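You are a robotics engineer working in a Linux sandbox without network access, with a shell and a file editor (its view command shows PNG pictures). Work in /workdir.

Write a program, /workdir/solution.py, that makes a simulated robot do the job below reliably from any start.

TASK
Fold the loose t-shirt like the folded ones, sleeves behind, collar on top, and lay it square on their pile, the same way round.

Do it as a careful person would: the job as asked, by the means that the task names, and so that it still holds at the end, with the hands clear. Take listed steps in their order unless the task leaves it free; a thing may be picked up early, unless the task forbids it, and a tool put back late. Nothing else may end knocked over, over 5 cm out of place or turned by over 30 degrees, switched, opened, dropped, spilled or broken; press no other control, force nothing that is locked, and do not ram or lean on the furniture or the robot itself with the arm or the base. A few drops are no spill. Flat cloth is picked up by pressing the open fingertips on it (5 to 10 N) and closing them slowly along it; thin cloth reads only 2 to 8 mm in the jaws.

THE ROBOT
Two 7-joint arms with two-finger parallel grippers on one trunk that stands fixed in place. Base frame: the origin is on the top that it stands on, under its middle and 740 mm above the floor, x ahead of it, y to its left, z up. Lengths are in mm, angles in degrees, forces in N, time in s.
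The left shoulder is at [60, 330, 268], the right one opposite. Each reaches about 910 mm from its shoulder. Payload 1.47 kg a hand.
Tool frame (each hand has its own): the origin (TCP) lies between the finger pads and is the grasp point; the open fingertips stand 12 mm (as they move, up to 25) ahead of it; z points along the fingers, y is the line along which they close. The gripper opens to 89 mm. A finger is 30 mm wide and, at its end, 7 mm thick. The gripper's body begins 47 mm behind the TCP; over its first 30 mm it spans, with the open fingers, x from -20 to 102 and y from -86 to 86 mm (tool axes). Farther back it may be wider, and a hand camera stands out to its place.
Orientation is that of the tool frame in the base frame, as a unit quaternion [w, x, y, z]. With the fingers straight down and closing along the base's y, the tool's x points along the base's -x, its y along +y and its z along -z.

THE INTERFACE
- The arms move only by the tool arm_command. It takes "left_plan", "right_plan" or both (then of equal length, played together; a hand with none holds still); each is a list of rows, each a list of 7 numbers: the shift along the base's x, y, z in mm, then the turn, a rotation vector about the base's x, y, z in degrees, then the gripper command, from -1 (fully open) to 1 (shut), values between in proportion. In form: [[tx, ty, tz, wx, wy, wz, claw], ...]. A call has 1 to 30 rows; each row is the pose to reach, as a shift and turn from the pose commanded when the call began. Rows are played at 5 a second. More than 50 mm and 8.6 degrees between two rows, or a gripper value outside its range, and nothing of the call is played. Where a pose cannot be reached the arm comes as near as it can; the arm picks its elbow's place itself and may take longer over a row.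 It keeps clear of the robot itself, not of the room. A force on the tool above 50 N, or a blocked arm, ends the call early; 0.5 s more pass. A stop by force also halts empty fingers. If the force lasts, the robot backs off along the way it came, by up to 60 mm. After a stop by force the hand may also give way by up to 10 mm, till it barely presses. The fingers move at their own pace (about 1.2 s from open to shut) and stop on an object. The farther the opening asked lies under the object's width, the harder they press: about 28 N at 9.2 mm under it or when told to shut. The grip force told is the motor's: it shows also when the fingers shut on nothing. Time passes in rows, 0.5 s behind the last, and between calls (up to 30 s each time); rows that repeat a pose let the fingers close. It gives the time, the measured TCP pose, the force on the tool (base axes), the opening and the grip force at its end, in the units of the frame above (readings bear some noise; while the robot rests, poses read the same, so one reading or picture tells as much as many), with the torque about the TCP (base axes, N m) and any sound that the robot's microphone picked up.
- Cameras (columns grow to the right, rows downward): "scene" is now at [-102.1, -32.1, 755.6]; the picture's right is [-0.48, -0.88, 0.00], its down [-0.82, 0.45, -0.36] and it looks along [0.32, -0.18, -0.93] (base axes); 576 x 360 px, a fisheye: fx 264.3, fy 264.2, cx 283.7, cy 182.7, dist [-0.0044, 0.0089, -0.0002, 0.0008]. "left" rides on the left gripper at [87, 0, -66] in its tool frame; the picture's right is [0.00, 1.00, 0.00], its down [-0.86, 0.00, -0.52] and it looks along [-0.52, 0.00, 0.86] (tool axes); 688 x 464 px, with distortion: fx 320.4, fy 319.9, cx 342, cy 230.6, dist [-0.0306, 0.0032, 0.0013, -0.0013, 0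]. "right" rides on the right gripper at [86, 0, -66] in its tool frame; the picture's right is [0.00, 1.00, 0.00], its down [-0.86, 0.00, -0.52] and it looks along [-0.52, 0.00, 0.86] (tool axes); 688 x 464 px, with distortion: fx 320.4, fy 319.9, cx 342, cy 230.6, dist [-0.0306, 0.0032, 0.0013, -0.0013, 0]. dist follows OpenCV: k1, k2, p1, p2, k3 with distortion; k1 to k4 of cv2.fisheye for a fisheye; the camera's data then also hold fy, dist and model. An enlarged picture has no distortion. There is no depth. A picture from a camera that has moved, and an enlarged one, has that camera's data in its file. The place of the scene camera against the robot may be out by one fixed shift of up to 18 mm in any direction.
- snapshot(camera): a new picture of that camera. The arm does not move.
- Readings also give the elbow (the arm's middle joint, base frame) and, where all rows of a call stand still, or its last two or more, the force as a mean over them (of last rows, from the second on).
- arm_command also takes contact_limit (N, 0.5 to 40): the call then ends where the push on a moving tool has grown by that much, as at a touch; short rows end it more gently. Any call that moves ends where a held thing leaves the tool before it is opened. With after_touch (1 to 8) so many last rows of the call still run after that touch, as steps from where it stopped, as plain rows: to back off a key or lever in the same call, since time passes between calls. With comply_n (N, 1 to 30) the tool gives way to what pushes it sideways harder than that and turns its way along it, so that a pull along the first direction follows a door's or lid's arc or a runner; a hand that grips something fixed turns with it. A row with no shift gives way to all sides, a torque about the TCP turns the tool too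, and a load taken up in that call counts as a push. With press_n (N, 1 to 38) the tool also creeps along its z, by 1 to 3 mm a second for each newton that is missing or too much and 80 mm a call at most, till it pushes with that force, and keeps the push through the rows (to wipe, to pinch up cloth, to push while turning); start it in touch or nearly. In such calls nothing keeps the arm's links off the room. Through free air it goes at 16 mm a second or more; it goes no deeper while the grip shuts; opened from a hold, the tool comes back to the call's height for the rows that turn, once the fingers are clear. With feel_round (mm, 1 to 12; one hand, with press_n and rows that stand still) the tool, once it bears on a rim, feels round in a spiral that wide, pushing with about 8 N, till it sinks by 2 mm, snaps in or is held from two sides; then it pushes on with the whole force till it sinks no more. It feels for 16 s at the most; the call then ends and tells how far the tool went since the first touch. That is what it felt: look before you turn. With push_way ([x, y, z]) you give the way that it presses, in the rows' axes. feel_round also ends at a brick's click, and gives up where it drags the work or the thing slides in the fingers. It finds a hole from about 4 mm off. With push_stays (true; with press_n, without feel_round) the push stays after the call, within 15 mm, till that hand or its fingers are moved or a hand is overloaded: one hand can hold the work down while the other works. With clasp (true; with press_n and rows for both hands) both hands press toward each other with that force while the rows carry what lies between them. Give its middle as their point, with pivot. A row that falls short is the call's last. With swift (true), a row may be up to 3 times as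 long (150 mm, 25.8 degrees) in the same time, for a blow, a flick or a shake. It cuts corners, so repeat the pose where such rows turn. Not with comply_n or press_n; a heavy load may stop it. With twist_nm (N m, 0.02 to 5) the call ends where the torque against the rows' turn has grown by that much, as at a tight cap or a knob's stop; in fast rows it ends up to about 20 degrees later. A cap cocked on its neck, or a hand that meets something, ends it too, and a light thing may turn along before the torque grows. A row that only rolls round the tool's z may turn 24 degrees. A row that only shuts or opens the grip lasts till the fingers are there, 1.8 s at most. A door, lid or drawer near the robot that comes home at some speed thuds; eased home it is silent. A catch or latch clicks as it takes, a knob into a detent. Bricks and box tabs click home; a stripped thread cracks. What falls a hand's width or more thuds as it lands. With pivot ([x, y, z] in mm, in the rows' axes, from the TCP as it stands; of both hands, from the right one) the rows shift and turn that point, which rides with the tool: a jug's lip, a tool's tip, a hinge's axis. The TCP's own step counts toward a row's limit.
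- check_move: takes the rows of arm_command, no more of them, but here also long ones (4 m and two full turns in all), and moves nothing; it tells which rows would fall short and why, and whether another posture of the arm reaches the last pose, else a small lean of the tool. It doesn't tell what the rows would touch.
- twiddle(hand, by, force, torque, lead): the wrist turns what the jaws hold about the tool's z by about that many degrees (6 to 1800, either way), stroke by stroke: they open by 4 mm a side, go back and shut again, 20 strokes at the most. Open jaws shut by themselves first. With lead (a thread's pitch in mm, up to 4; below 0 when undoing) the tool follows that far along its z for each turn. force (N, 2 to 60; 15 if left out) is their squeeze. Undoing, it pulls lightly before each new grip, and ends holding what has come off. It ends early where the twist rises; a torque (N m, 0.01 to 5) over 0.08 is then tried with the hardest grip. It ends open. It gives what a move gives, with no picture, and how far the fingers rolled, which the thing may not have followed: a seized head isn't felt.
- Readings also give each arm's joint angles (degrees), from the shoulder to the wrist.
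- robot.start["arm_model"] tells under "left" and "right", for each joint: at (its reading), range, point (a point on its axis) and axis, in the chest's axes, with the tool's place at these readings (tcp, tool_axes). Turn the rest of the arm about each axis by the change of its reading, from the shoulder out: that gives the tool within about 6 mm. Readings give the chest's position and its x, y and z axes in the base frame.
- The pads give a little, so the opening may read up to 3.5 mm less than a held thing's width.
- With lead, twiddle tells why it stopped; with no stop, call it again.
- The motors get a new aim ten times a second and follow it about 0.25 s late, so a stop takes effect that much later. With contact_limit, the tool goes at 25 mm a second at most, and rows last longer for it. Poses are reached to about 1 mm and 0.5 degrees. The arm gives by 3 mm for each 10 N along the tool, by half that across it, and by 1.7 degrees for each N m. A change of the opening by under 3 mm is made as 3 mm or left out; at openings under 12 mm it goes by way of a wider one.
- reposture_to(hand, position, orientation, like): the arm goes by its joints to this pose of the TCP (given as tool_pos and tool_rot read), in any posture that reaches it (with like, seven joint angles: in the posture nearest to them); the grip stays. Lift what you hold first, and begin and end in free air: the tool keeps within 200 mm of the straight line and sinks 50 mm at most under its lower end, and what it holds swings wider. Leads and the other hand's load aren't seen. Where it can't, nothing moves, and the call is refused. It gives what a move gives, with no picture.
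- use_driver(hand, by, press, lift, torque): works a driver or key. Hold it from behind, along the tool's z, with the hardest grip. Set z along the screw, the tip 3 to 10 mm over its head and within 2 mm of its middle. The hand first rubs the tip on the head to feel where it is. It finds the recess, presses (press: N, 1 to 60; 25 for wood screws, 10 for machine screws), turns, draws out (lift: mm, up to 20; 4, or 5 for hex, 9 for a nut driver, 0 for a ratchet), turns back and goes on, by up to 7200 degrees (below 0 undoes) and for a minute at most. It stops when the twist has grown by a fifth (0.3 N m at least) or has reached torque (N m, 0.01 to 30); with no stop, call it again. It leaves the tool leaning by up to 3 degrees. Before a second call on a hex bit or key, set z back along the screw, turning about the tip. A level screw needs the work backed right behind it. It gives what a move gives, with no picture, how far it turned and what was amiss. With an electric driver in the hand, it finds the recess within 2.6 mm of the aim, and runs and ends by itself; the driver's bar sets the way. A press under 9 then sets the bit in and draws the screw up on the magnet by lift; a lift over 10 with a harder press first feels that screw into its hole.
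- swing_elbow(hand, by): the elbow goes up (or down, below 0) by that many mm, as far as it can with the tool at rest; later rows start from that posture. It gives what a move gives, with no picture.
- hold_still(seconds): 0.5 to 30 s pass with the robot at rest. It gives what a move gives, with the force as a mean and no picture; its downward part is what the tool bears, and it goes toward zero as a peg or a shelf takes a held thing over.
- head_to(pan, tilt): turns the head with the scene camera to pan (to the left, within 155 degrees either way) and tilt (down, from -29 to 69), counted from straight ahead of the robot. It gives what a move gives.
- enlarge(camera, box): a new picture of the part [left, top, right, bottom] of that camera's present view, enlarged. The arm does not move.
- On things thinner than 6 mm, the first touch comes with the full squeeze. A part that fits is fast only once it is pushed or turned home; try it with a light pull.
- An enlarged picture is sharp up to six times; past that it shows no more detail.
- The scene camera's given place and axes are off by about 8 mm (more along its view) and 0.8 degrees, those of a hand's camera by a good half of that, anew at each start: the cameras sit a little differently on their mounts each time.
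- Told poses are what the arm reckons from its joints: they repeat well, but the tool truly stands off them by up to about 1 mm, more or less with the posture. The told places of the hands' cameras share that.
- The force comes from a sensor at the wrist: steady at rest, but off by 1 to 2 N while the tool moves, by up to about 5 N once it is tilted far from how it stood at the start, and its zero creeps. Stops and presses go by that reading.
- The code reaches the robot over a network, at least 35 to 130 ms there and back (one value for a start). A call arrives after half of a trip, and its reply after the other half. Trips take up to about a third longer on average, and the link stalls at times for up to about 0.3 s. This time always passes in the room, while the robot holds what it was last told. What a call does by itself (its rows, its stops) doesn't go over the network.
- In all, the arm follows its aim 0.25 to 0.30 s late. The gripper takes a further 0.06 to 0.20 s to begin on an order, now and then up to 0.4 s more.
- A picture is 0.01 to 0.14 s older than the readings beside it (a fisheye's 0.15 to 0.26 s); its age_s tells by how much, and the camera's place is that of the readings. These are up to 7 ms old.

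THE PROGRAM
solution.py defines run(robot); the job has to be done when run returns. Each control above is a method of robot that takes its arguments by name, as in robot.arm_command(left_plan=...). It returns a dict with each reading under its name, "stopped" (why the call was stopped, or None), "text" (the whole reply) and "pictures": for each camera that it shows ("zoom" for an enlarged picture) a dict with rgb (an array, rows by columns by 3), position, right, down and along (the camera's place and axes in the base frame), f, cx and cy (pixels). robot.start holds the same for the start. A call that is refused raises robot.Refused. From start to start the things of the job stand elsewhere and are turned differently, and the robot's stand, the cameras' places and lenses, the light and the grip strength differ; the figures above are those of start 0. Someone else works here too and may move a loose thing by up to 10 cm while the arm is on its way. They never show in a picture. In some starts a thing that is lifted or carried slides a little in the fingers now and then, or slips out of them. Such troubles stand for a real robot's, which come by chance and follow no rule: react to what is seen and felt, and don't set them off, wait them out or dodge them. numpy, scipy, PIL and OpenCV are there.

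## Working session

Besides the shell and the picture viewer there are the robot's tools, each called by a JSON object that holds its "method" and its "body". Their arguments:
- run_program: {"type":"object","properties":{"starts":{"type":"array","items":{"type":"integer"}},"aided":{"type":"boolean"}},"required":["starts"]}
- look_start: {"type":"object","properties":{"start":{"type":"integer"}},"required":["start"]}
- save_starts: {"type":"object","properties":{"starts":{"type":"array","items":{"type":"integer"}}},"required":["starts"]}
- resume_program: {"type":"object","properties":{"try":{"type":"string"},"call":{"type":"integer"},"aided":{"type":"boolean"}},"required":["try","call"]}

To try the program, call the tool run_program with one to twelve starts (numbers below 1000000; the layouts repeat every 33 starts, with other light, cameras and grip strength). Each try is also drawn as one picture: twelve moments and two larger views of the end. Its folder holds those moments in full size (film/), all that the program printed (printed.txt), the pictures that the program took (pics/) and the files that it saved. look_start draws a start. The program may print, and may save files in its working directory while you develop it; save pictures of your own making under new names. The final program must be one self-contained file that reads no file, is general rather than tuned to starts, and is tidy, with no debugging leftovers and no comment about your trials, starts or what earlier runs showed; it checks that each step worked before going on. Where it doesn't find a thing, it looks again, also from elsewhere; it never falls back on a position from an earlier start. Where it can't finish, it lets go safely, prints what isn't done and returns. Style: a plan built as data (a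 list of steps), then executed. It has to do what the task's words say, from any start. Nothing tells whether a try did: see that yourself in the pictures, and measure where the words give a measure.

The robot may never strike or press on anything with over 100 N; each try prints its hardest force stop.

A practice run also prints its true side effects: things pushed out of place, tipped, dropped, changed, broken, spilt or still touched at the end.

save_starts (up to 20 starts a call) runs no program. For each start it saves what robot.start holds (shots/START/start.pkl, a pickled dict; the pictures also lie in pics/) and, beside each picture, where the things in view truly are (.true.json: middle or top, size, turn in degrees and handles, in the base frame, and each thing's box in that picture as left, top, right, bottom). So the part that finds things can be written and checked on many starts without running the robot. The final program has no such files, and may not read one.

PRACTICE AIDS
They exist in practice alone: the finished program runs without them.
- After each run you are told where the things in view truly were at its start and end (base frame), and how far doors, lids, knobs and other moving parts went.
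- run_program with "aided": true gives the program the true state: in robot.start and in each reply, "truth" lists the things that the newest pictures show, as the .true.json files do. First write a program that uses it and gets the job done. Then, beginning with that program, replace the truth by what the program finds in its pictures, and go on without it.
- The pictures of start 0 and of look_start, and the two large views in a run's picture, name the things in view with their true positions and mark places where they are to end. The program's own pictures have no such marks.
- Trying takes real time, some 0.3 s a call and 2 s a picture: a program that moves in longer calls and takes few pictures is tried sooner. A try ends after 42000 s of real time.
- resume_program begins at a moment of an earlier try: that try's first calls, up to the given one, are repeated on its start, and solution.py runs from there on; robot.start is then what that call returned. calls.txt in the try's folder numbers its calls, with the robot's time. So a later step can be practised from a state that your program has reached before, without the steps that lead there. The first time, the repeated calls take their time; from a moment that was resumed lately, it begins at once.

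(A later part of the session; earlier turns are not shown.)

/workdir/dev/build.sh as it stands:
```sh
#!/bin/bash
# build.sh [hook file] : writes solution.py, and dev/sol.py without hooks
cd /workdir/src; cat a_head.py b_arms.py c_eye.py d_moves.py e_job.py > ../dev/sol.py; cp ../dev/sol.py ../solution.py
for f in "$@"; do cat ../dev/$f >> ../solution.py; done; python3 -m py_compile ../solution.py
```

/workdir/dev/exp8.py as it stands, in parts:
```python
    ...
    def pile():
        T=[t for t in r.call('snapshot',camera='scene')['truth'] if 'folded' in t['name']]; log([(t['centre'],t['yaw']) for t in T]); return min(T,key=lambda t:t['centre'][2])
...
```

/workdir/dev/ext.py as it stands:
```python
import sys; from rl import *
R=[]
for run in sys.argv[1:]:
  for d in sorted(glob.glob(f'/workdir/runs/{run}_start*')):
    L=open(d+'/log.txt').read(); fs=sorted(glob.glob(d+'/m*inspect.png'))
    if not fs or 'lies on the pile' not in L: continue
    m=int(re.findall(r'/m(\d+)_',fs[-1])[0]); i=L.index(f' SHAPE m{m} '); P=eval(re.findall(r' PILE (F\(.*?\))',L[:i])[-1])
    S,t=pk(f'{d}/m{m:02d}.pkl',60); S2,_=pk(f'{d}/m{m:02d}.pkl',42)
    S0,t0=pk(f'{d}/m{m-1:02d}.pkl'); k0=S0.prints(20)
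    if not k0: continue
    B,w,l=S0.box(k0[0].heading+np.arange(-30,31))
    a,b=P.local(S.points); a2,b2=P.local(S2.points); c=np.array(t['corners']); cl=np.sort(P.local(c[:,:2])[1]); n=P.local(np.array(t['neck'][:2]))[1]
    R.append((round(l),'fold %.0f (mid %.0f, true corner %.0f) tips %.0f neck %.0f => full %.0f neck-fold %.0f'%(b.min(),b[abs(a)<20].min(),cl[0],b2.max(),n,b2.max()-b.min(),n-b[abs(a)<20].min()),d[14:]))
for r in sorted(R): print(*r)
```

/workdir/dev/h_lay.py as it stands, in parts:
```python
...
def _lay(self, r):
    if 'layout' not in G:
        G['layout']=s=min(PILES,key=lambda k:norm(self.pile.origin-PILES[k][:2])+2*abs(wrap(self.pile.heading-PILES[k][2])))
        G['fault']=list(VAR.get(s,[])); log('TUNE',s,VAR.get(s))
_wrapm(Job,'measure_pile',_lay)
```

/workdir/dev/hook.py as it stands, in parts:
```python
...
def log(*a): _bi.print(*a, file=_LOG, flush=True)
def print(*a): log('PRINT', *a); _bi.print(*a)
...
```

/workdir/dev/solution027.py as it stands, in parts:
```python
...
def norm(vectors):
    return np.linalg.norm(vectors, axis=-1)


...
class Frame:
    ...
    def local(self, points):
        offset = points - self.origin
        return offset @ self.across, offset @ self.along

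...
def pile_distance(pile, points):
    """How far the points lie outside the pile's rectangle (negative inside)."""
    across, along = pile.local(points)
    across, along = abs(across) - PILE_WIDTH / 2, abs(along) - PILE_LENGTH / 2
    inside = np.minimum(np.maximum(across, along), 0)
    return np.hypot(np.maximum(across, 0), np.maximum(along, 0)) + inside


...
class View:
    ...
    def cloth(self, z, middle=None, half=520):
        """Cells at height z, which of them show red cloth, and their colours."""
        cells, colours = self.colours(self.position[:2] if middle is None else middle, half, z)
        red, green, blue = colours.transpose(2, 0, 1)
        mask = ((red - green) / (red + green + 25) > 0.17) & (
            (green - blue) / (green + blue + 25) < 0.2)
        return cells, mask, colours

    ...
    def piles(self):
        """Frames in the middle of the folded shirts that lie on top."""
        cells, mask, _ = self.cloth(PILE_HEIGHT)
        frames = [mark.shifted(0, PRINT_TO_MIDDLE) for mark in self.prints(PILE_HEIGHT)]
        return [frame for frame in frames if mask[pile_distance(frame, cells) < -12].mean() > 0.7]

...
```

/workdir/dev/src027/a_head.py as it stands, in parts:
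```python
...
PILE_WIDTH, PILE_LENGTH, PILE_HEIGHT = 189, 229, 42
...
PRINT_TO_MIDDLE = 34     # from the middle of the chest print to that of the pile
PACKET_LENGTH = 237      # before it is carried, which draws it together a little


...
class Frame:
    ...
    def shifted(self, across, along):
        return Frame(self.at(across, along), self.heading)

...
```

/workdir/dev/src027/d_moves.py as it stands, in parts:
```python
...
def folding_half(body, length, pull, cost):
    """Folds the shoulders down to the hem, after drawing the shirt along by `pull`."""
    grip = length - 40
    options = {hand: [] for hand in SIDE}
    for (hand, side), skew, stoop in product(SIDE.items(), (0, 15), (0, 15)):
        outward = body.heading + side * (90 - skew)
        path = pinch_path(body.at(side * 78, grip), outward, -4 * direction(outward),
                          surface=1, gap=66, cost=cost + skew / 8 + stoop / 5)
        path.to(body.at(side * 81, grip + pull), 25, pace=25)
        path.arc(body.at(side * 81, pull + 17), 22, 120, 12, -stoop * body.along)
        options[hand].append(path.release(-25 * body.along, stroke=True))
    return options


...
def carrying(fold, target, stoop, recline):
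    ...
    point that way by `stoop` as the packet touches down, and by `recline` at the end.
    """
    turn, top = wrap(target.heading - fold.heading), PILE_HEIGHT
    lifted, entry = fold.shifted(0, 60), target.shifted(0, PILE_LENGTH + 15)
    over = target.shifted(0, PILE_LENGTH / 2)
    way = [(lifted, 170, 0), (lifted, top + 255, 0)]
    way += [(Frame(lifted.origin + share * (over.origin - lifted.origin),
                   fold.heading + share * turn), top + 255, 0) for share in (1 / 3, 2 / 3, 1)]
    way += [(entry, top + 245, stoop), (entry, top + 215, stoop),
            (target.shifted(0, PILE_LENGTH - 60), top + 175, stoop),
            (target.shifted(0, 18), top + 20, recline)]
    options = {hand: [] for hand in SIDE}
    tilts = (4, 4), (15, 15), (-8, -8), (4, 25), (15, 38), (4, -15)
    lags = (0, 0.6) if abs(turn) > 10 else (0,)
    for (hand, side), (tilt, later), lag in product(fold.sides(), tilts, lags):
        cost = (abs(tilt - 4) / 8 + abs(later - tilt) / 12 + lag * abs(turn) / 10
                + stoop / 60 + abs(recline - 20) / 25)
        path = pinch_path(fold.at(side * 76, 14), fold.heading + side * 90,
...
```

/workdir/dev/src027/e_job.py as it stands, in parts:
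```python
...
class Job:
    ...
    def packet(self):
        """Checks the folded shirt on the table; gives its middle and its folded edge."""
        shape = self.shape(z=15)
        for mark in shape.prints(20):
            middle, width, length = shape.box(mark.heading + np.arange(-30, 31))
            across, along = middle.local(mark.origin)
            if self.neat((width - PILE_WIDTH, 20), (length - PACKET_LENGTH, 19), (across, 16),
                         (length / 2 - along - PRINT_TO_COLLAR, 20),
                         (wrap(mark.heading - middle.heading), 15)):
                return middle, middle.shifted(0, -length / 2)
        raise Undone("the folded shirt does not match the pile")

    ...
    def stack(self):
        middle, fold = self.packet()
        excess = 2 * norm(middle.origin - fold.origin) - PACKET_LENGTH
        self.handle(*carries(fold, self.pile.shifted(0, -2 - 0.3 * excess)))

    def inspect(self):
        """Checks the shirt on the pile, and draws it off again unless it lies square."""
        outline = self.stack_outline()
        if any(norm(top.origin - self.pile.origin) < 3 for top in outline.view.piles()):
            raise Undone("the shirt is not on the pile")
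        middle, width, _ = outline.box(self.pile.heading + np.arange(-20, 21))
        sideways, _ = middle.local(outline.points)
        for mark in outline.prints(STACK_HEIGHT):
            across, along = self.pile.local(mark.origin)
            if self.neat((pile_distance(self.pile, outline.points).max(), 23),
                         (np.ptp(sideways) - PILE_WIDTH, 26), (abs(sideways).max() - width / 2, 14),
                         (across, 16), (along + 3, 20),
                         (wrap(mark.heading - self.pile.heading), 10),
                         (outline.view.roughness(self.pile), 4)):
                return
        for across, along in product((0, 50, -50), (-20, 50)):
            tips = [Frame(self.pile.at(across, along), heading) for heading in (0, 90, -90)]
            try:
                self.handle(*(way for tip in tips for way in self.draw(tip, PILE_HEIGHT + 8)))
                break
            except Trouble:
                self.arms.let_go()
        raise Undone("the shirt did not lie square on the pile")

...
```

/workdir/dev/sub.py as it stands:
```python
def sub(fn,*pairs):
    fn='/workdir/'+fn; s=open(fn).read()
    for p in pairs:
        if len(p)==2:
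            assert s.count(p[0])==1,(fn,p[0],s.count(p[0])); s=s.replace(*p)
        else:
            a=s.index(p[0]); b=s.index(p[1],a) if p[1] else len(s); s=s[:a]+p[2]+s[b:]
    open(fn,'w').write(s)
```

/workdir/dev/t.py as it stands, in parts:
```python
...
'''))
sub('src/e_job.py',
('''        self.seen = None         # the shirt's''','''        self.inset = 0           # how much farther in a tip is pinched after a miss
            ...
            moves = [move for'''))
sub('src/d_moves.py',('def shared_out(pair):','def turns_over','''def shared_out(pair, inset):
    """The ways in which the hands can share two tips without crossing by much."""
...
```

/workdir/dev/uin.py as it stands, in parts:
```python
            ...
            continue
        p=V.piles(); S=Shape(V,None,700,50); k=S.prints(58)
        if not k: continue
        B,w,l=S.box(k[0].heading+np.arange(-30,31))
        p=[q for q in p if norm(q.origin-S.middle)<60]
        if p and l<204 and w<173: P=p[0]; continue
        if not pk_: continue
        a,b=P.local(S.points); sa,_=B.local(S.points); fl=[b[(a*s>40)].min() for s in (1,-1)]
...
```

View /workdir/view/a.png

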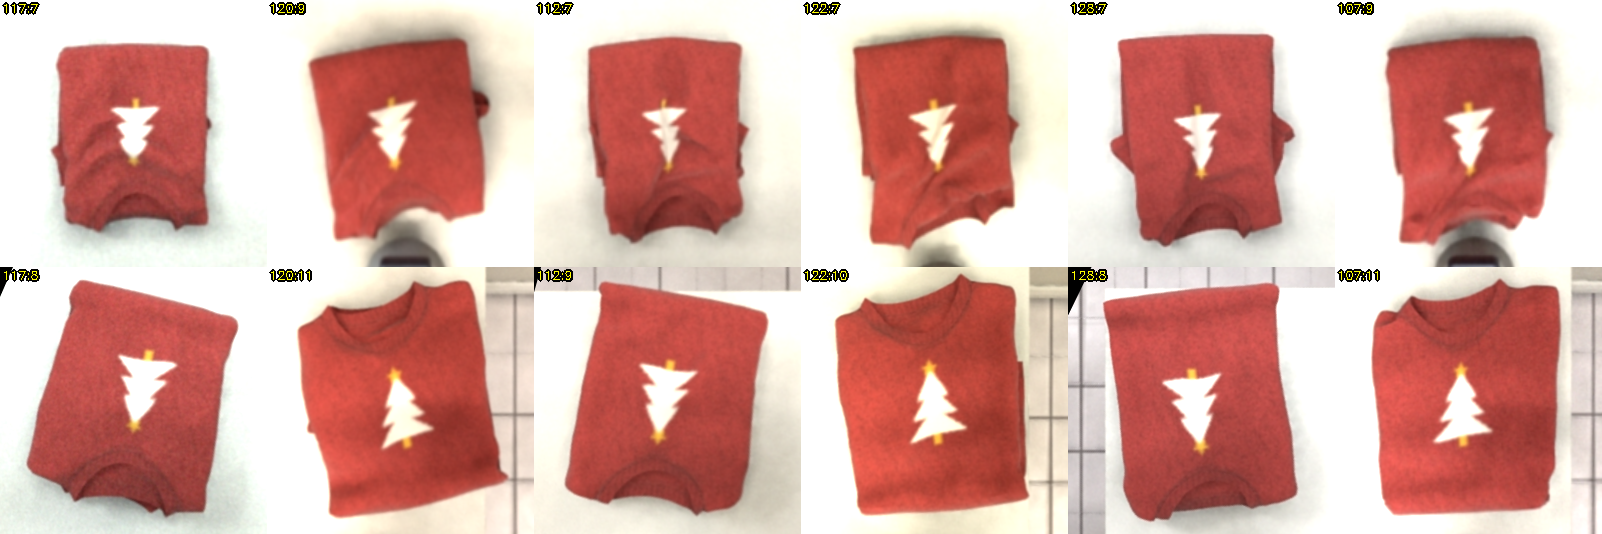

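```bash
cd /workdir/dev; python3 - <<'E'
from sub import sub
sub('dev/uin.py',("""        p=V.piles(); S=Shape""","""        p=[q for q in V.piles() if norm(q.origin-V.position[:2])<90]
        if p:
            c,m,_=V.cloth(42,p[0].origin,150); dd=pile_distance(p[0],c); a,b=p[0].local(c); m&=dd<20
            if abs(b[m].min()+111)<5 and (m&(dd>3)).sum()<25 and b[m&(abs(a)<5)].max()>88: P=p[0]; continue
        S=Shape"""),("""        p=[q for q in p if norm(q.origin-S.middle)<60]
        if p and l<204 and w<173: P=p[0]; continue
""",""))
E
python3 uin.py 027
```

```text
027_231 297 pile -174 packet 195x235 c12 | box 193x243 turn -0 full 254 dist 19 ptp 14 out 7 LRCF [7, 8, 7, 16, 19] print [9, -19, 4] r2.5
027_233 163 pile -172 packet 179x240 c-1 | box 194x245 turn 1 full 252 dist 15 ptp 17 out 8 LRCF [11, 6, 9, 15, 12] print [-2, -3, 1] r1.9
027_236 171 pile -3 packet 178x239 c8 | box 187x248 turn 3 full 259 dist 19 ptp 3 out 2 LRCF [7, 3, 13, 19, 16] print [8, -16, 7] r2.6
027_238 238 pile -1 packet 178x236 c8 | box 186x241 turn -0 full 255 dist 17 ptp 3 out 4 LRCF [7, -4, 9, 17, 16] print [11, -18, 6] r2.8
027_239 206 pile 3 packet 189x230 c1 | box 186x245 turn -0 full 258 dist 17 ptp 6 out 6 LRCF [-4, 10, 11, 16, 17] print [-6, -17, 3] r2.4
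027_243 165 pile 172 packet 189x235 c-8 | box 192x246 turn -1 full 257 dist 19 ptp 11 out 5 LRCF [3, 9, 10, 11, 19] print [-9, -1, -1] r2.4
027_245 163 pile 177 packet 177x244 c-4 | box 189x246 turn -1 full 254 dist 13 ptp 8 out 7 LRCF [5, 2, 12, 13, 11] print [-1, 2, 3] r2.1
027_252 172 pile 12 packet 186x239 c4 | box 191x249 turn 2 full 257 dist 19 ptp 17 out 8 LRCF [14, 6, 10, 17, 19] print [12, -11, 5] r3.1
027_254 173 pile 7 packet 180x240 c9 | box 189x243 turn -0 full 255 dist 18 ptp 9 out 5 LRCF [6, 3, 8, 16, 18] print [-4, -18, 0] r2.5
027_256 158 pile 172 packet 175x236 c-9 | box 187x244 turn -0 full 255 dist 15 ptp 7 out 5 LRCF [6, 1, 15, 11, 13] print [-4, -1, 2] r2.2
027_259 164 pile 172 packet 181x227 c-7 | box 187x237 turn -0 full 248 dist 15 ptp 12 out 7 LRCF [6, 5, 6, 9, 15] print [-1, -10, 1] r2.0
027_261 170 pile -160 packet 181x248 c-5 | box 203x247 turn 1 full 254 dist 17 ptp 31 out 9 LRCF [15, 17, 9, 17, 16] print [4, 3, 4] r2.1
027_261 461 pile -160 packet 179x240 c5 | box 201x241 turn -3 full 251 dist 24 ptp 23 out 6 LRCF [0, 24, 9, 13, 12] print [3, -15, 0] r2.9
027_261 633 pile -160 packet 188x238 c-1 | box 191x244 turn -1 full 253 dist 13 ptp 11 out 5 LRCF [3, 8, 12, 13, 9] print [-1, -2, 3] r2.0
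```

```bash
cd /workdir/dev; python3 - <<'E'
from sub import sub
sub('src/a_head.py',("PACKET_LENGTH = 237      # before it is carried, which draws it together a little\n",
"PACKET_WIDTH, PACKET_LENGTH = 184, 218    # without corners and the collar's tips\nLANDING = 52             # how far from the hem the hands lay the shoulders down\n"))
sub('src/d_moves.py',("pull + 17","pull + LANDING"),
("(entry, top + 215, stoop)","(entry, top + 205, stoop)"),("top + 175, stoop","top + 168, stoop"))
sub('src/e_job.py',("(width - PILE_WIDTH, 20), (length - PACKET_LENGTH, 19)","(width - PACKET_WIDTH, 20), (length - PACKET_LENGTH, 19)"),
("self.pile.shifted(0, -2 - 0.3 * excess)","self.pile.shifted(0, 7 - 0.3 * excess)"),
("sideways, _ = middle.local","sideways, lengthways = middle.local"),
("""                         (np.ptp(sideways) - PILE_WIDTH, 26), (abs(sideways).max() - width / 2, 14),
                         (across, 16), (along + 3, 20),
""","""                         (np.ptp(sideways) - PILE_WIDTH, 23),
                         (np.ptp(lengthways) - PILE_LENGTH, 21),
                         (abs(sideways).max() - width / 2, 14), (across, 16), (along + 20, 20),
"""),("outline.points).max(), 23)","outline.points).max(), 21)"))
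sub('dev/h_lay.py',("log('TUNE',s,VAR.get(s))","globals().update(SET.get(s,{})); log('TUNE',s,VAR.get(s),SET.get(s))"))
open('h_var.py','w').write("""
G['limit']=5000
VAR={}
SET={**{k:dict(LANDING=46) for k in (1,10,13,30,22,18)},**{k:dict(LANDING=60) for k in (4,5,29,15,21,27)}}
""")
E
bash build.sh hook.py h_lay.py h_var.py; python3 -c "print([264+k for k in (1,10,13,30,22,18,4,5,29,15,21,27)])"
```

```text
[265, 274, 277, 294, 286, 282, 268, 269, 293, 279, 285, 291]
```

{"method": "run_program", "body": {"starts": [265,274,277,294,286,282,268,269,293,279,285,291], "aided": true}}

```text
start 265: the program ran to its end; ended at 283 s after 119 calls; force stops 0; side effects: none; picture: runs/028_start265/film.png
truly, at the start (base frame, mm): embroidered red t-shirt middle [230.0, 82.0, 26.0], its own corners (two of the hem, then the upper outer ends) [[214.0, 92.0, 1.0], [236.0, 29.0, 1.0], [251.0, -10.0, 5.0], [179.0, 167.0, 1.0]], the middle of its top edge [209.0, -31.0, 1.0], 23% lying open; folded red t-shirt middle [321.0, 390.0, 31.0], turned 80.0 degrees; folded red t-shirt middle [323.0, 390.0, 10.0], turned 77.0 degrees
truly, at the end (base frame, mm): embroidered red t-shirt middle [329.0, 387.0, 56.0], its own corners (two of the hem, then the upper outer ends) [[275.0, 378.0, 49.0], [286.0, 423.0, 49.0], [260.0, 450.0, 46.0], [267.0, 358.0, 60.0]], the middle of its top edge [210.0, 398.0, 43.0], 31% lying open; folded red t-shirt middle [323.0, 390.0, 10.0], turned 77.0 degrees
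The shirt is folded and lies on the pile.

start 274: the program ran to its end; ended at 485 s after 202 calls; force stops 0; side effects: none; picture: runs/028_start274/film.png
truly, at the start (base frame, mm): embroidered red t-shirt middle [218.0, 79.0, 26.0], its own corners (two of the hem, then the upper outer ends) [[235.0, 73.0, 1.0], [200.0, 130.0, 1.0], [178.0, 165.0, 5.0], [285.0, 7.0, 1.0]], the middle of its top edge [215.0, 194.0, 1.0], 24% lying open; folded red t-shirt middle [285.0, -226.0, 31.0], turned -67.0 degrees; folded red t-shirt middle [282.0, -224.0, 10.0], turned -69.0 degrees
truly, at the end (base frame, mm): embroidered red t-shirt middle [280.0, -230.0, 56.0], its own corners (two of the hem, then the upper outer ends) [[354.0, -188.0, 55.0], [339.0, -266.0, 54.0], [340.0, -235.0, 53.0], [265.0, -167.0, 60.0]], the middle of its top edge [397.0, -202.0, 43.0], 29% lying open; folded red t-shirt middle [294.0, -234.0, 31.0], turned -79.0 degrees; folded red t-shirt middle [293.0, -226.0, 10.0], turned -81.0 degrees
The shirt is folded and lies on the pile.

start 277: the program ran to its end; ended at 358 s after 184 calls; force stops 0; side effects: none; picture: runs/028_start277/film.png
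truly, at the start (base frame, mm): embroidered red t-shirt middle [174.0, 118.0, 26.0], its own corners (two of the hem, then the upper outer ends) [[157.0, 125.0, 1.0], [189.0, 67.0, 1.0], [209.0, 30.0, 5.0], [111.0, 195.0, 1.0]], the middle of its top edge [170.0, 4.0, 1.0], 24% lying open; folded red t-shirt middle [185.0, 550.0, 31.0], turned 70.0 degrees; folded red t-shirt middle [187.0, 543.0, 10.0], turned 67.0 degrees
truly, at the end (base frame, mm): embroidered red t-shirt middle [206.0, 542.0, 56.0], its own corners (two of the hem, then the upper outer ends) [[136.0, 538.0, 52.0], [158.0, 570.0, 50.0], [135.0, 601.0, 48.0], [155.0, 532.0, 51.0]], the middle of its top edge [95.0, 549.0, 43.0], 29% lying open
The shirt is folded and lies on the pile.

start 294: the program ran to its end; ended at 544 s after 230 calls; force stops 0; side effects: none; picture: runs/028_start294/film.png
truly, at the start (base frame, mm): embroidered red t-shirt middle [338.0, 103.0, 26.0], its own corners (two of the hem, then the upper outer ends) [[320.0, 106.0, 1.0], [362.0, 55.0, 1.0], [390.0, 23.0, 5.0], [262.0, 165.0, 1.0]], the middle of its top edge [357.0, -11.0, 1.0], 24% lying open; folded red t-shirt middle [281.0, 512.0, 31.0], turned 124.0 degrees; folded red t-shirt middle [286.0, 514.0, 10.0], turned 121.0 degrees
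truly, at the end (base frame, mm): embroidered red t-shirt middle [280.0, 7.0, 4.0], its own corners (two of the hem, then the upper outer ends) [[110.0, 164.0, 25.0], [350.0, 252.0, 10.0], [533.0, -38.0, -23.0], [103.0, -148.0, 18.0]], the middle of its top edge [326.0, -182.0, 2.0], 89% lying open; folded red t-shirt middle [281.0, 512.0, 31.0], turned 124.0 degrees; folded red t-shirt middle [286.0, 514.0, 10.0], turned 121.0 degrees
Setback while trying to fold the shoulders to the hem: the folded shirt does not match the pile.

start 286: the program ran to its end; ended at 565 s after 243 calls; force stops 0; side effects: none; picture: runs/028_start286/film.png
truly, at the start (base frame, mm): embroidered red t-shirt middle [229.0, -42.0, 26.0], its own corners (two of the hem, then the upper outer ends) [[246.0, -51.0, 1.0], [220.0, 11.0, 1.0], [203.0, 49.0, 5.0], [285.0, -124.0, 1.0]], the middle of its top edge [244.0, 72.0, 1.0], 24% lying open; folded red t-shirt middle [273.0, -401.0, 31.0], turned -103.0 degrees; folded red t-shirt middle [271.0, -400.0, 10.0], turned -106.0 degrees
truly, at the end (base frame, mm): embroidered red t-shirt middle [286.0, -383.0, 55.0], its own corners (two of the hem, then the upper outer ends) [[344.0, -377.0, 59.0], [339.0, -430.0, 49.0], [340.0, -412.0, 54.0], [305.0, -341.0, 53.0]], the middle of its top edge [409.0, -397.0, 42.0], 30% lying open; folded red t-shirt middle [294.0, -388.0, 31.0], turned -99.0 degrees; folded red t-shirt middle [295.0, -391.0, 10.0], turned -102.0 degrees
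Setback while trying to fold the left side in: the side is not folded straight.
The shirt is folded and lies on the pile.

start 282: the program ran to its end; ended at 313 s after 142 calls; force stops 0; side effects: none; picture: runs/028_start282/film.png
truly, at the start (base frame, mm): embroidered red t-shirt middle [225.0, 26.0, 26.0], its own corners (two of the hem, then the upper outer ends) [[209.0, 36.0, 1.0], [231.0, -27.0, 1.0], [245.0, -67.0, 5.0], [175.0, 112.0, 1.0]], the middle of its top edge [203.0, -86.0, 1.0], 24% lying open; folded red t-shirt middle [275.0, 258.0, 31.0], turned 62.0 degrees; folded red t-shirt middle [277.0, 249.0, 10.0], turned 59.0 degrees
truly, at the end (base frame, mm): embroidered red t-shirt middle [298.0, 253.0, 55.0], its own corners (two of the hem, then the upper outer ends) [[254.0, 228.0, 54.0], [251.0, 289.0, 53.0], [238.0, 283.0, 54.0], [267.0, 166.0, 43.0]], the middle of its top edge [175.0, 237.0, 43.0], 30% lying open
The shirt is folded and lies on the pile.

start 268: the program ran to its end; ended at 314 s after 137 calls; force stops 0; side effects: none; picture: runs/028_start268/film.png
truly, at the start (base frame, mm): embroidered red t-shirt middle [310.0, 123.0, 26.0], its own corners (two of the hem, then the upper outer ends) [[296.0, 136.0, 1.0], [304.0, 69.0, 1.0], [310.0, 28.0, 5.0], [279.0, 217.0, 1.0]], the middle of its top edge [264.0, 17.0, 1.0], 24% lying open; folded red t-shirt middle [279.0, 409.0, 31.0], turned 85.0 degrees; folded red t-shirt middle [281.0, 410.0, 10.0], turned 82.0 degrees
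truly, at the end (base frame, mm): embroidered red t-shirt middle [303.0, 389.0, 57.0], its own corners (two of the hem, then the upper outer ends) [[237.0, 371.0, 51.0], [264.0, 416.0, 57.0], [252.0, 474.0, 52.0], [265.0, 322.0, 51.0]], the middle of its top edge [186.0, 393.0, 43.0], 28% lying open; folded red t-shirt middle [292.0, 391.0, 31.0], turned 85.0 degrees; folded red t-shirt middle [294.0, 392.0, 10.0], turned 83.0 degrees
The shirt is folded and lies on the pile.

start 269: the program ran to its end; ended at 326 s after 146 calls; force stops 0; side effects: none; picture: runs/028_start269/film.png
truly, at the start (base frame, mm): embroidered red t-shirt middle [197.0, 46.0, 26.0], its own corners (two of the hem, then the upper outer ends) [[215.0, 42.0, 1.0], [173.0, 94.0, 1.0], [146.0, 126.0, 5.0], [273.0, -17.0, 1.0]], the middle of its top edge [179.0, 160.0, 1.0], 24% lying open; folded red t-shirt middle [275.0, -282.0, 31.0], turned -93.0 degrees; folded red t-shirt middle [273.0, -282.0, 10.0], turned -96.0 degrees
truly, at the end (base frame, mm): embroidered red t-shirt middle [294.0, -286.0, 57.0], its own corners (two of the hem, then the upper outer ends) [[362.0, -255.0, 47.0], [348.0, -307.0, 48.0], [363.0, -335.0, 53.0], [331.0, -211.0, 50.0]], the middle of its top edge [414.0, -265.0, 43.0], 28% lying open; folded red t-shirt middle [306.0, -288.0, 31.0], turned -86.0 degrees; folded red t-shirt middle [306.0, -284.0, 10.0], turned -88.0 degrees
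The shirt is folded and lies on the pile.

start 293: the program ran to its end; ended at 507 s after 224 calls; force stops 0; side effects: tee pile was pushed out of place; tee is still touched; picture: runs/028_start293/film.png
truly, at the start (base frame, mm): embroidered red t-shirt middle [256.0, -93.0, 26.0], its own corners (two of the hem, then the upper outer ends) [[240.0, -84.0, 1.0], [264.0, -146.0, 1.0], [280.0, -185.0, 5.0], [203.0, -10.0, 1.0]], the middle of its top edge [239.0, -207.0, 1.0], 24% lying open; folded red t-shirt middle [216.0, 169.0, 31.0], turned 98.0 degrees; folded red t-shirt middle [216.0, 161.0, 10.0], turned 96.0 degrees
truly, at the end (base frame, mm): embroidered red t-shirt middle [271.0, -15.0, 8.0], its own corners (two of the hem, then the upper outer ends) [[53.0, -49.0, 21.0], [55.0, 11.0, 20.0], [396.0, 12.0, 14.0], [393.0, -81.0, 16.0]], the middle of its top edge [464.0, -13.0, 0.0], 52% lying open; folded red t-shirt middle [314.0, 349.0, 31.0], turned 97.0 degrees; folded red t-shirt middle [314.0, 341.0, 10.0], turned 94.0 degrees
Setback while trying to check that it lies square: the shirt did not lie square on the pile.

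start 279: the program ran to its end; ended at 352 s after 194 calls; force stops 0; side effects: none; picture: runs/028_start279/film.png
truly, at the start (base frame, mm): embroidered red t-shirt middle [274.0, 198.0, 26.0], its own corners (two of the hem, then the upper outer ends) [[260.0, 211.0, 1.0], [268.0, 144.0, 1.0], [275.0, 103.0, 5.0], [242.0, 291.0, 1.0]], the middle of its top edge [229.0, 92.0, 1.0], 24% lying open; folded red t-shirt middle [169.0, 523.0, 31.0], turned 108.0 degrees; folded red t-shirt middle [171.0, 517.0, 10.0], turned 105.0 degrees
truly, at the end (base frame, mm): embroidered red t-shirt middle [194.0, 518.0, 55.0], its own corners (two of the hem, then the upper outer ends) [[131.0, 474.0, 53.0], [128.0, 519.0, 50.0], [112.0, 561.0, 51.0], [143.0, 484.0, 55.0]], the middle of its top edge [84.0, 491.0, 43.0], 28% lying open
The shirt is folded and lies on the pile.

start 285: the program ran to its end; ended at 339 s after 153 calls; force stops 0; side effects: none; picture: runs/028_start285/film.png
truly, at the start (base frame, mm): embroidered red t-shirt middle [169.0, 118.0, 26.0], its own corners (two of the hem, then the upper outer ends) [[188.0, 115.0, 1.0], [143.0, 164.0, 1.0], [114.0, 195.0, 5.0], [249.0, 59.0, 1.0]], the middle of its top edge [146.0, 230.0, 1.0], 24% lying open; folded red t-shirt middle [217.0, -117.0, 31.0], turned -63.0 degrees; folded red t-shirt middle [214.0, -118.0, 10.0], turned -66.0 degrees
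truly, at the end (base frame, mm): embroidered red t-shirt middle [218.0, -129.0, 56.0], its own corners (two of the hem, then the upper outer ends) [[267.0, -86.0, 50.0], [278.0, -121.0, 52.0], [278.0, -167.0, 51.0], [232.0, -55.0, 57.0]], the middle of its top edge [335.0, -105.0, 43.0], 28% lying open; folded red t-shirt middle [236.0, -123.0, 31.0], turned -77.0 degrees; folded red t-shirt middle [237.0, -116.0, 10.0], turned -77.0 degrees
The shirt is folded and lies on the pile.

start 291: the program ran to its end; ended at 302 s after 143 calls; force stops 0; side effects: none; picture: runs/028_start291/film.png
truly, at the start (base frame, mm): embroidered red t-shirt middle [245.0, -201.0, 26.0], its own corners (two of the hem, then the upper outer ends) [[227.0, -196.0, 1.0], [264.0, -251.0, 1.0], [288.0, -286.0, 5.0], [175.0, -131.0, 1.0]], the middle of its top edge [251.0, -316.0, 1.0], 24% lying open; folded red t-shirt middle [266.0, 210.0, 31.0], turned 110.0 degrees; folded red t-shirt middle [268.0, 206.0, 10.0], turned 107.0 degrees
truly, at the end (base frame, mm): embroidered red t-shirt middle [284.0, 222.0, 57.0], its own corners (two of the hem, then the upper outer ends) [[221.0, 191.0, 57.0], [228.0, 231.0, 62.0], [231.0, 284.0, 55.0], [260.0, 191.0, 58.0]], the middle of its top edge [177.0, 204.0, 43.0], 28% lying open; folded red t-shirt middle [278.0, 220.0, 31.0], turned 98.0 degrees; folded red t-shirt middle [278.0, 213.0, 10.0], turned 96.0 degrees
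The shirt is folded and lies on the pile.
```

```bash
cd /workdir/dev; for d in ../runs/028_*; do echo $d $(grep -a -E "TUNE|NEAT|^END" $d/log.txt | cut -c1-75 | uniq | tr -s ' '); done | cut -c18-; python3 uin.py 028; python3 ext.py 028; python3 ends.py 028 >/dev/null; python3 seq.py 028 200 9 294 293 286 274; cp ../view/a.png ../view/b.png; python3 ends.py 028 >/dev/null
```

```text
265 TUNE 1 None {'LANDING': 46} NEAT True [-8.6 14.4 1.2 0.8 0. ] 0 NEAT True [10. 19.8 16. 5.6 3.5 12.1 2.8 2.2] 0 END t283.3 real3055 {'tee': {'name': 'embroidered red t-shirt', 'centre': [
268 TUNE 4 None {'LANDING': 60} NEAT True [-3.8 8.3 2. -6.2 -3. ] 0 NEAT True [-3.9 8.8 2.2 -5.7 -3. ] 0 NEAT True [ 7.8 5.5 11.8 4.9 5.2 10.6 4.6 2.7] 0 END t313.5 real3207 {'tee': {'name': 'embroidered red t-shirt', 'centre': [
269 TUNE 5 None {'LANDING': 60} NEAT True [-2.4 1.4 5.8 4.6 0. ] 0 NEAT True [-3.2 1.1 5.9 3.8 2. ] 0 NEAT True [ 5.4 -1.9 9.8 2.3 5.8 0.6 4.8 2.6] 0 END t325.6 real3185 {'tee': {'name': 'embroidered red t-shirt', 'centre': [
274 TUNE 10 None {'LANDING': 46} NEAT True [-6.8 5.4 -0.5 4.8 -3. ] 0 NEAT True [-7.7 4.6 -1.2 2.3 0. ] 0 NEAT True [ 7.6 7.8 16.6 4.7 5.6 -3.7 3.1 3. ] 0 END t485.0 real4410 {'tee': {'name': 'embroidered red t-shirt', 'centre': [
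277 TUNE 13 None {'LANDING': 46} NEAT True [-5.2 5.6 -0.2 -3.9 0. ] 0 NEAT True [-5.4 5.4 -0.1 -3.9 1. ] 0 NEAT True [11.1 18.6 5.5 8. -1.4 7. 1.5 2.1] 0 END t357.5 real3828 {'tee': {'name': 'embroidered red t-shirt', 'centre': [
279 TUNE 15 None {'LANDING': 60} NEAT True [-6.8 7.1 0.9 -0.2 2. ] 0 NEAT True [-6.9 6.8 0.8 -0.9 3. ] 0 NEAT True [ 6.2 11.6 6.8 7.5 5.4 6.8 4.5 2.2] 0 END t351.8 real3668 {'tee': {'name': 'embroidered red t-shirt', 'centre': [
282 TUNE 18 None {'LANDING': 46} NEAT True [ 1.7 12.1 -1.5 -7.8 1. ] 0 NEAT True [11.2 18.9 10.9 5.7 1.2 14.6 8. 2.2] 0 END t313.0 real2937 {'tee': {'name': 'embroidered red t-shirt', 'centre': [
285 TUNE 21 None {'LANDING': 60} NEAT True [-5.2 7.2 -2.9 8.3 3. ] 0 NEAT True [-5.2 6.2 -3.6 7.6 5. ] 0 NEAT True [13.4 6.2 14.7 5.7 -8.1 -2.8 4.6 2.5] 0 END t338.7 real3285 {'tee': {'name': 'embroidered red t-shirt', 'centre': [
286 TUNE 22 None {'LANDING': 46} NEAT True [-13. 13.7 3.7 5.7 1. ] 0 NEAT True [-14.2 13.2 4.1 6.5 2. ] 0 NEAT True [-14.2 13. 4.2 6. 1. ] 0 NEAT True [12.4 11.4 20. 10.1 5. 5.8 3.4 2.5] 0 END t565.0 real4790 {'tee': {'name': 'embroidered red t-shirt', 'centre': [
291 TUNE 27 None {'LANDING': 60} NEAT True [-7.3 -2.2 -5.1 -1.7 1. ] 0 NEAT True [ 9.9 11.8 1.7 4.5 -5.4 2.4 2.3 2.4] 0 END t301.5 real2836 {'tee': {'name': 'embroidered red t-shirt', 'centre': [
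293 TUNE 29 None {'LANDING': 60} NEAT True [-3.1 -8.2 -5.9 -2.9 1. ] 0 NEAT False [12.4 20.7 5. 17.2 -6.7 4.8 1.2 3.3] 1 END t507.3 real5056 {'tee': {'name': 'embroidered red t-shirt', 'centre': [
294 TUNE 30 None {'LANDING': 46} NEAT False [ -0.5 -5.3 4.8 -26.3 6. ] 1 END t544.1 real5087 {'tee': {'name': 'embroidered red t-shirt', 'centre': [
028_265 148 pile 170 packet 175x233 c1 | box 199x238 turn 0 full 246 dist 11 ptp 20 out 6 LRCF [11, 10, 8, 8, 9] print [4, -7, 2] r2.1
028_268 161 pile 176 packet 180x227 c-6 | box 188x231 turn -1 full 240 dist 8 ptp 6 out 4 LRCF [-1, 7, 4, 7, 4] print [5, -9, 4] r2.7
028_269 170 pile -3 packet 181x219 c4 | box 183x228 turn 3 full 237 dist 5 ptp -2 out 2 LRCF [5, 4, 5, 4, 4] print [6, -20, 5] r2.6
028_274 232 pile 9 packet 177x223 c2 | box 188x232 turn -1 full 244 dist 9 ptp 8 out 5 LRCF [3, 5, 9, 7, 7] print [6, -23, 3] r3.0
028_277 202 pile 172 packet 180x225 c-3 | box 195x226 turn -0 full 237 dist 12 ptp 21 out 8 LRCF [12, 9, 1, 2, 7] print [-1, -13, 1] r2.1
028_279 210 pile -172 packet 178x224 c-2 | box 186x227 turn 0 full 236 dist 7 ptp 12 out 8 LRCF [7, 6, 3, 5, 3] print [5, -13, 4] r2.3
028_282 158 pile 168 packet 187x231 c-7 | box 197x234 turn 5 full 246 dist 11 ptp 18 out 5 LRCF [9, 11, 6, 11, 5] print [1, -5, 8] r2.2
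028_285 171 pile 12 packet 179x226 c8 | box 185x230 turn -1 full 240 dist 14 ptp 8 out 6 LRCF [0, 10, -1, 13, 9] print [-8, -23, 4] r2.5
028_286 279 pile -8 packet 170x232 c7 | box 187x237 turn -2 full 250 dist 15 ptp 13 out 11 LRCF [1, 12, 15, 3, 7] print [5, -14, 3] r2.5
028_291 156 pile -172 packet 177x216 c-2 | box 192x220 turn -2 full 230 dist 10 ptp 13 out 6 LRCF [2, 10, 0, 0, 0] print [-5, -18, 2] r2.4
028_293 161 pile -172 packet 181x210 c-2 | box 189x221 turn -1 full 234 dist 12 ptp 21 out 17 LRCF [11, 12, 9, -4, -3] print [-7, -15, 2] r3.3
216 fold -111 (mid -111, true corner -104) tips 117 neck 100 => full 228 neck-fold 211 028_start291
219 fold -116 (mid -115, true corner -109) tips 122 neck 109 => full 238 neck-fold 225 028_start269
223 fold -117 (mid -115, true corner -110) tips 117 neck 104 => full 233 neck-fold 218 028_start277
223 fold -119 (mid -118, true corner -116) tips 126 neck 106 => full 245 neck-fold 224 028_start274
224 fold -124 (mid -124, true corner -116) tips 117 neck 100 => full 241 neck-fold 225 028_start285
225 fold -116 (mid -114, true corner -110) tips 119 neck 106 => full 235 neck-fold 220 028_start279
227 fold -120 (mid -119, true corner -107) tips 121 neck 106 => full 240 neck-fold 225 028_start268
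230 fold -123 (mid -120, true corner -115) tips 123 neck 109 => full 246 neck-fold 230 028_start282
231 fold -119 (mid -118, true corner -113) tips 131 neck 115 => full 250 neck-fold 233 028_start286
232 fold -121 (mid -120, true corner -110) tips 125 neck 112 => full 246 neck-fold 232 028_start265
```

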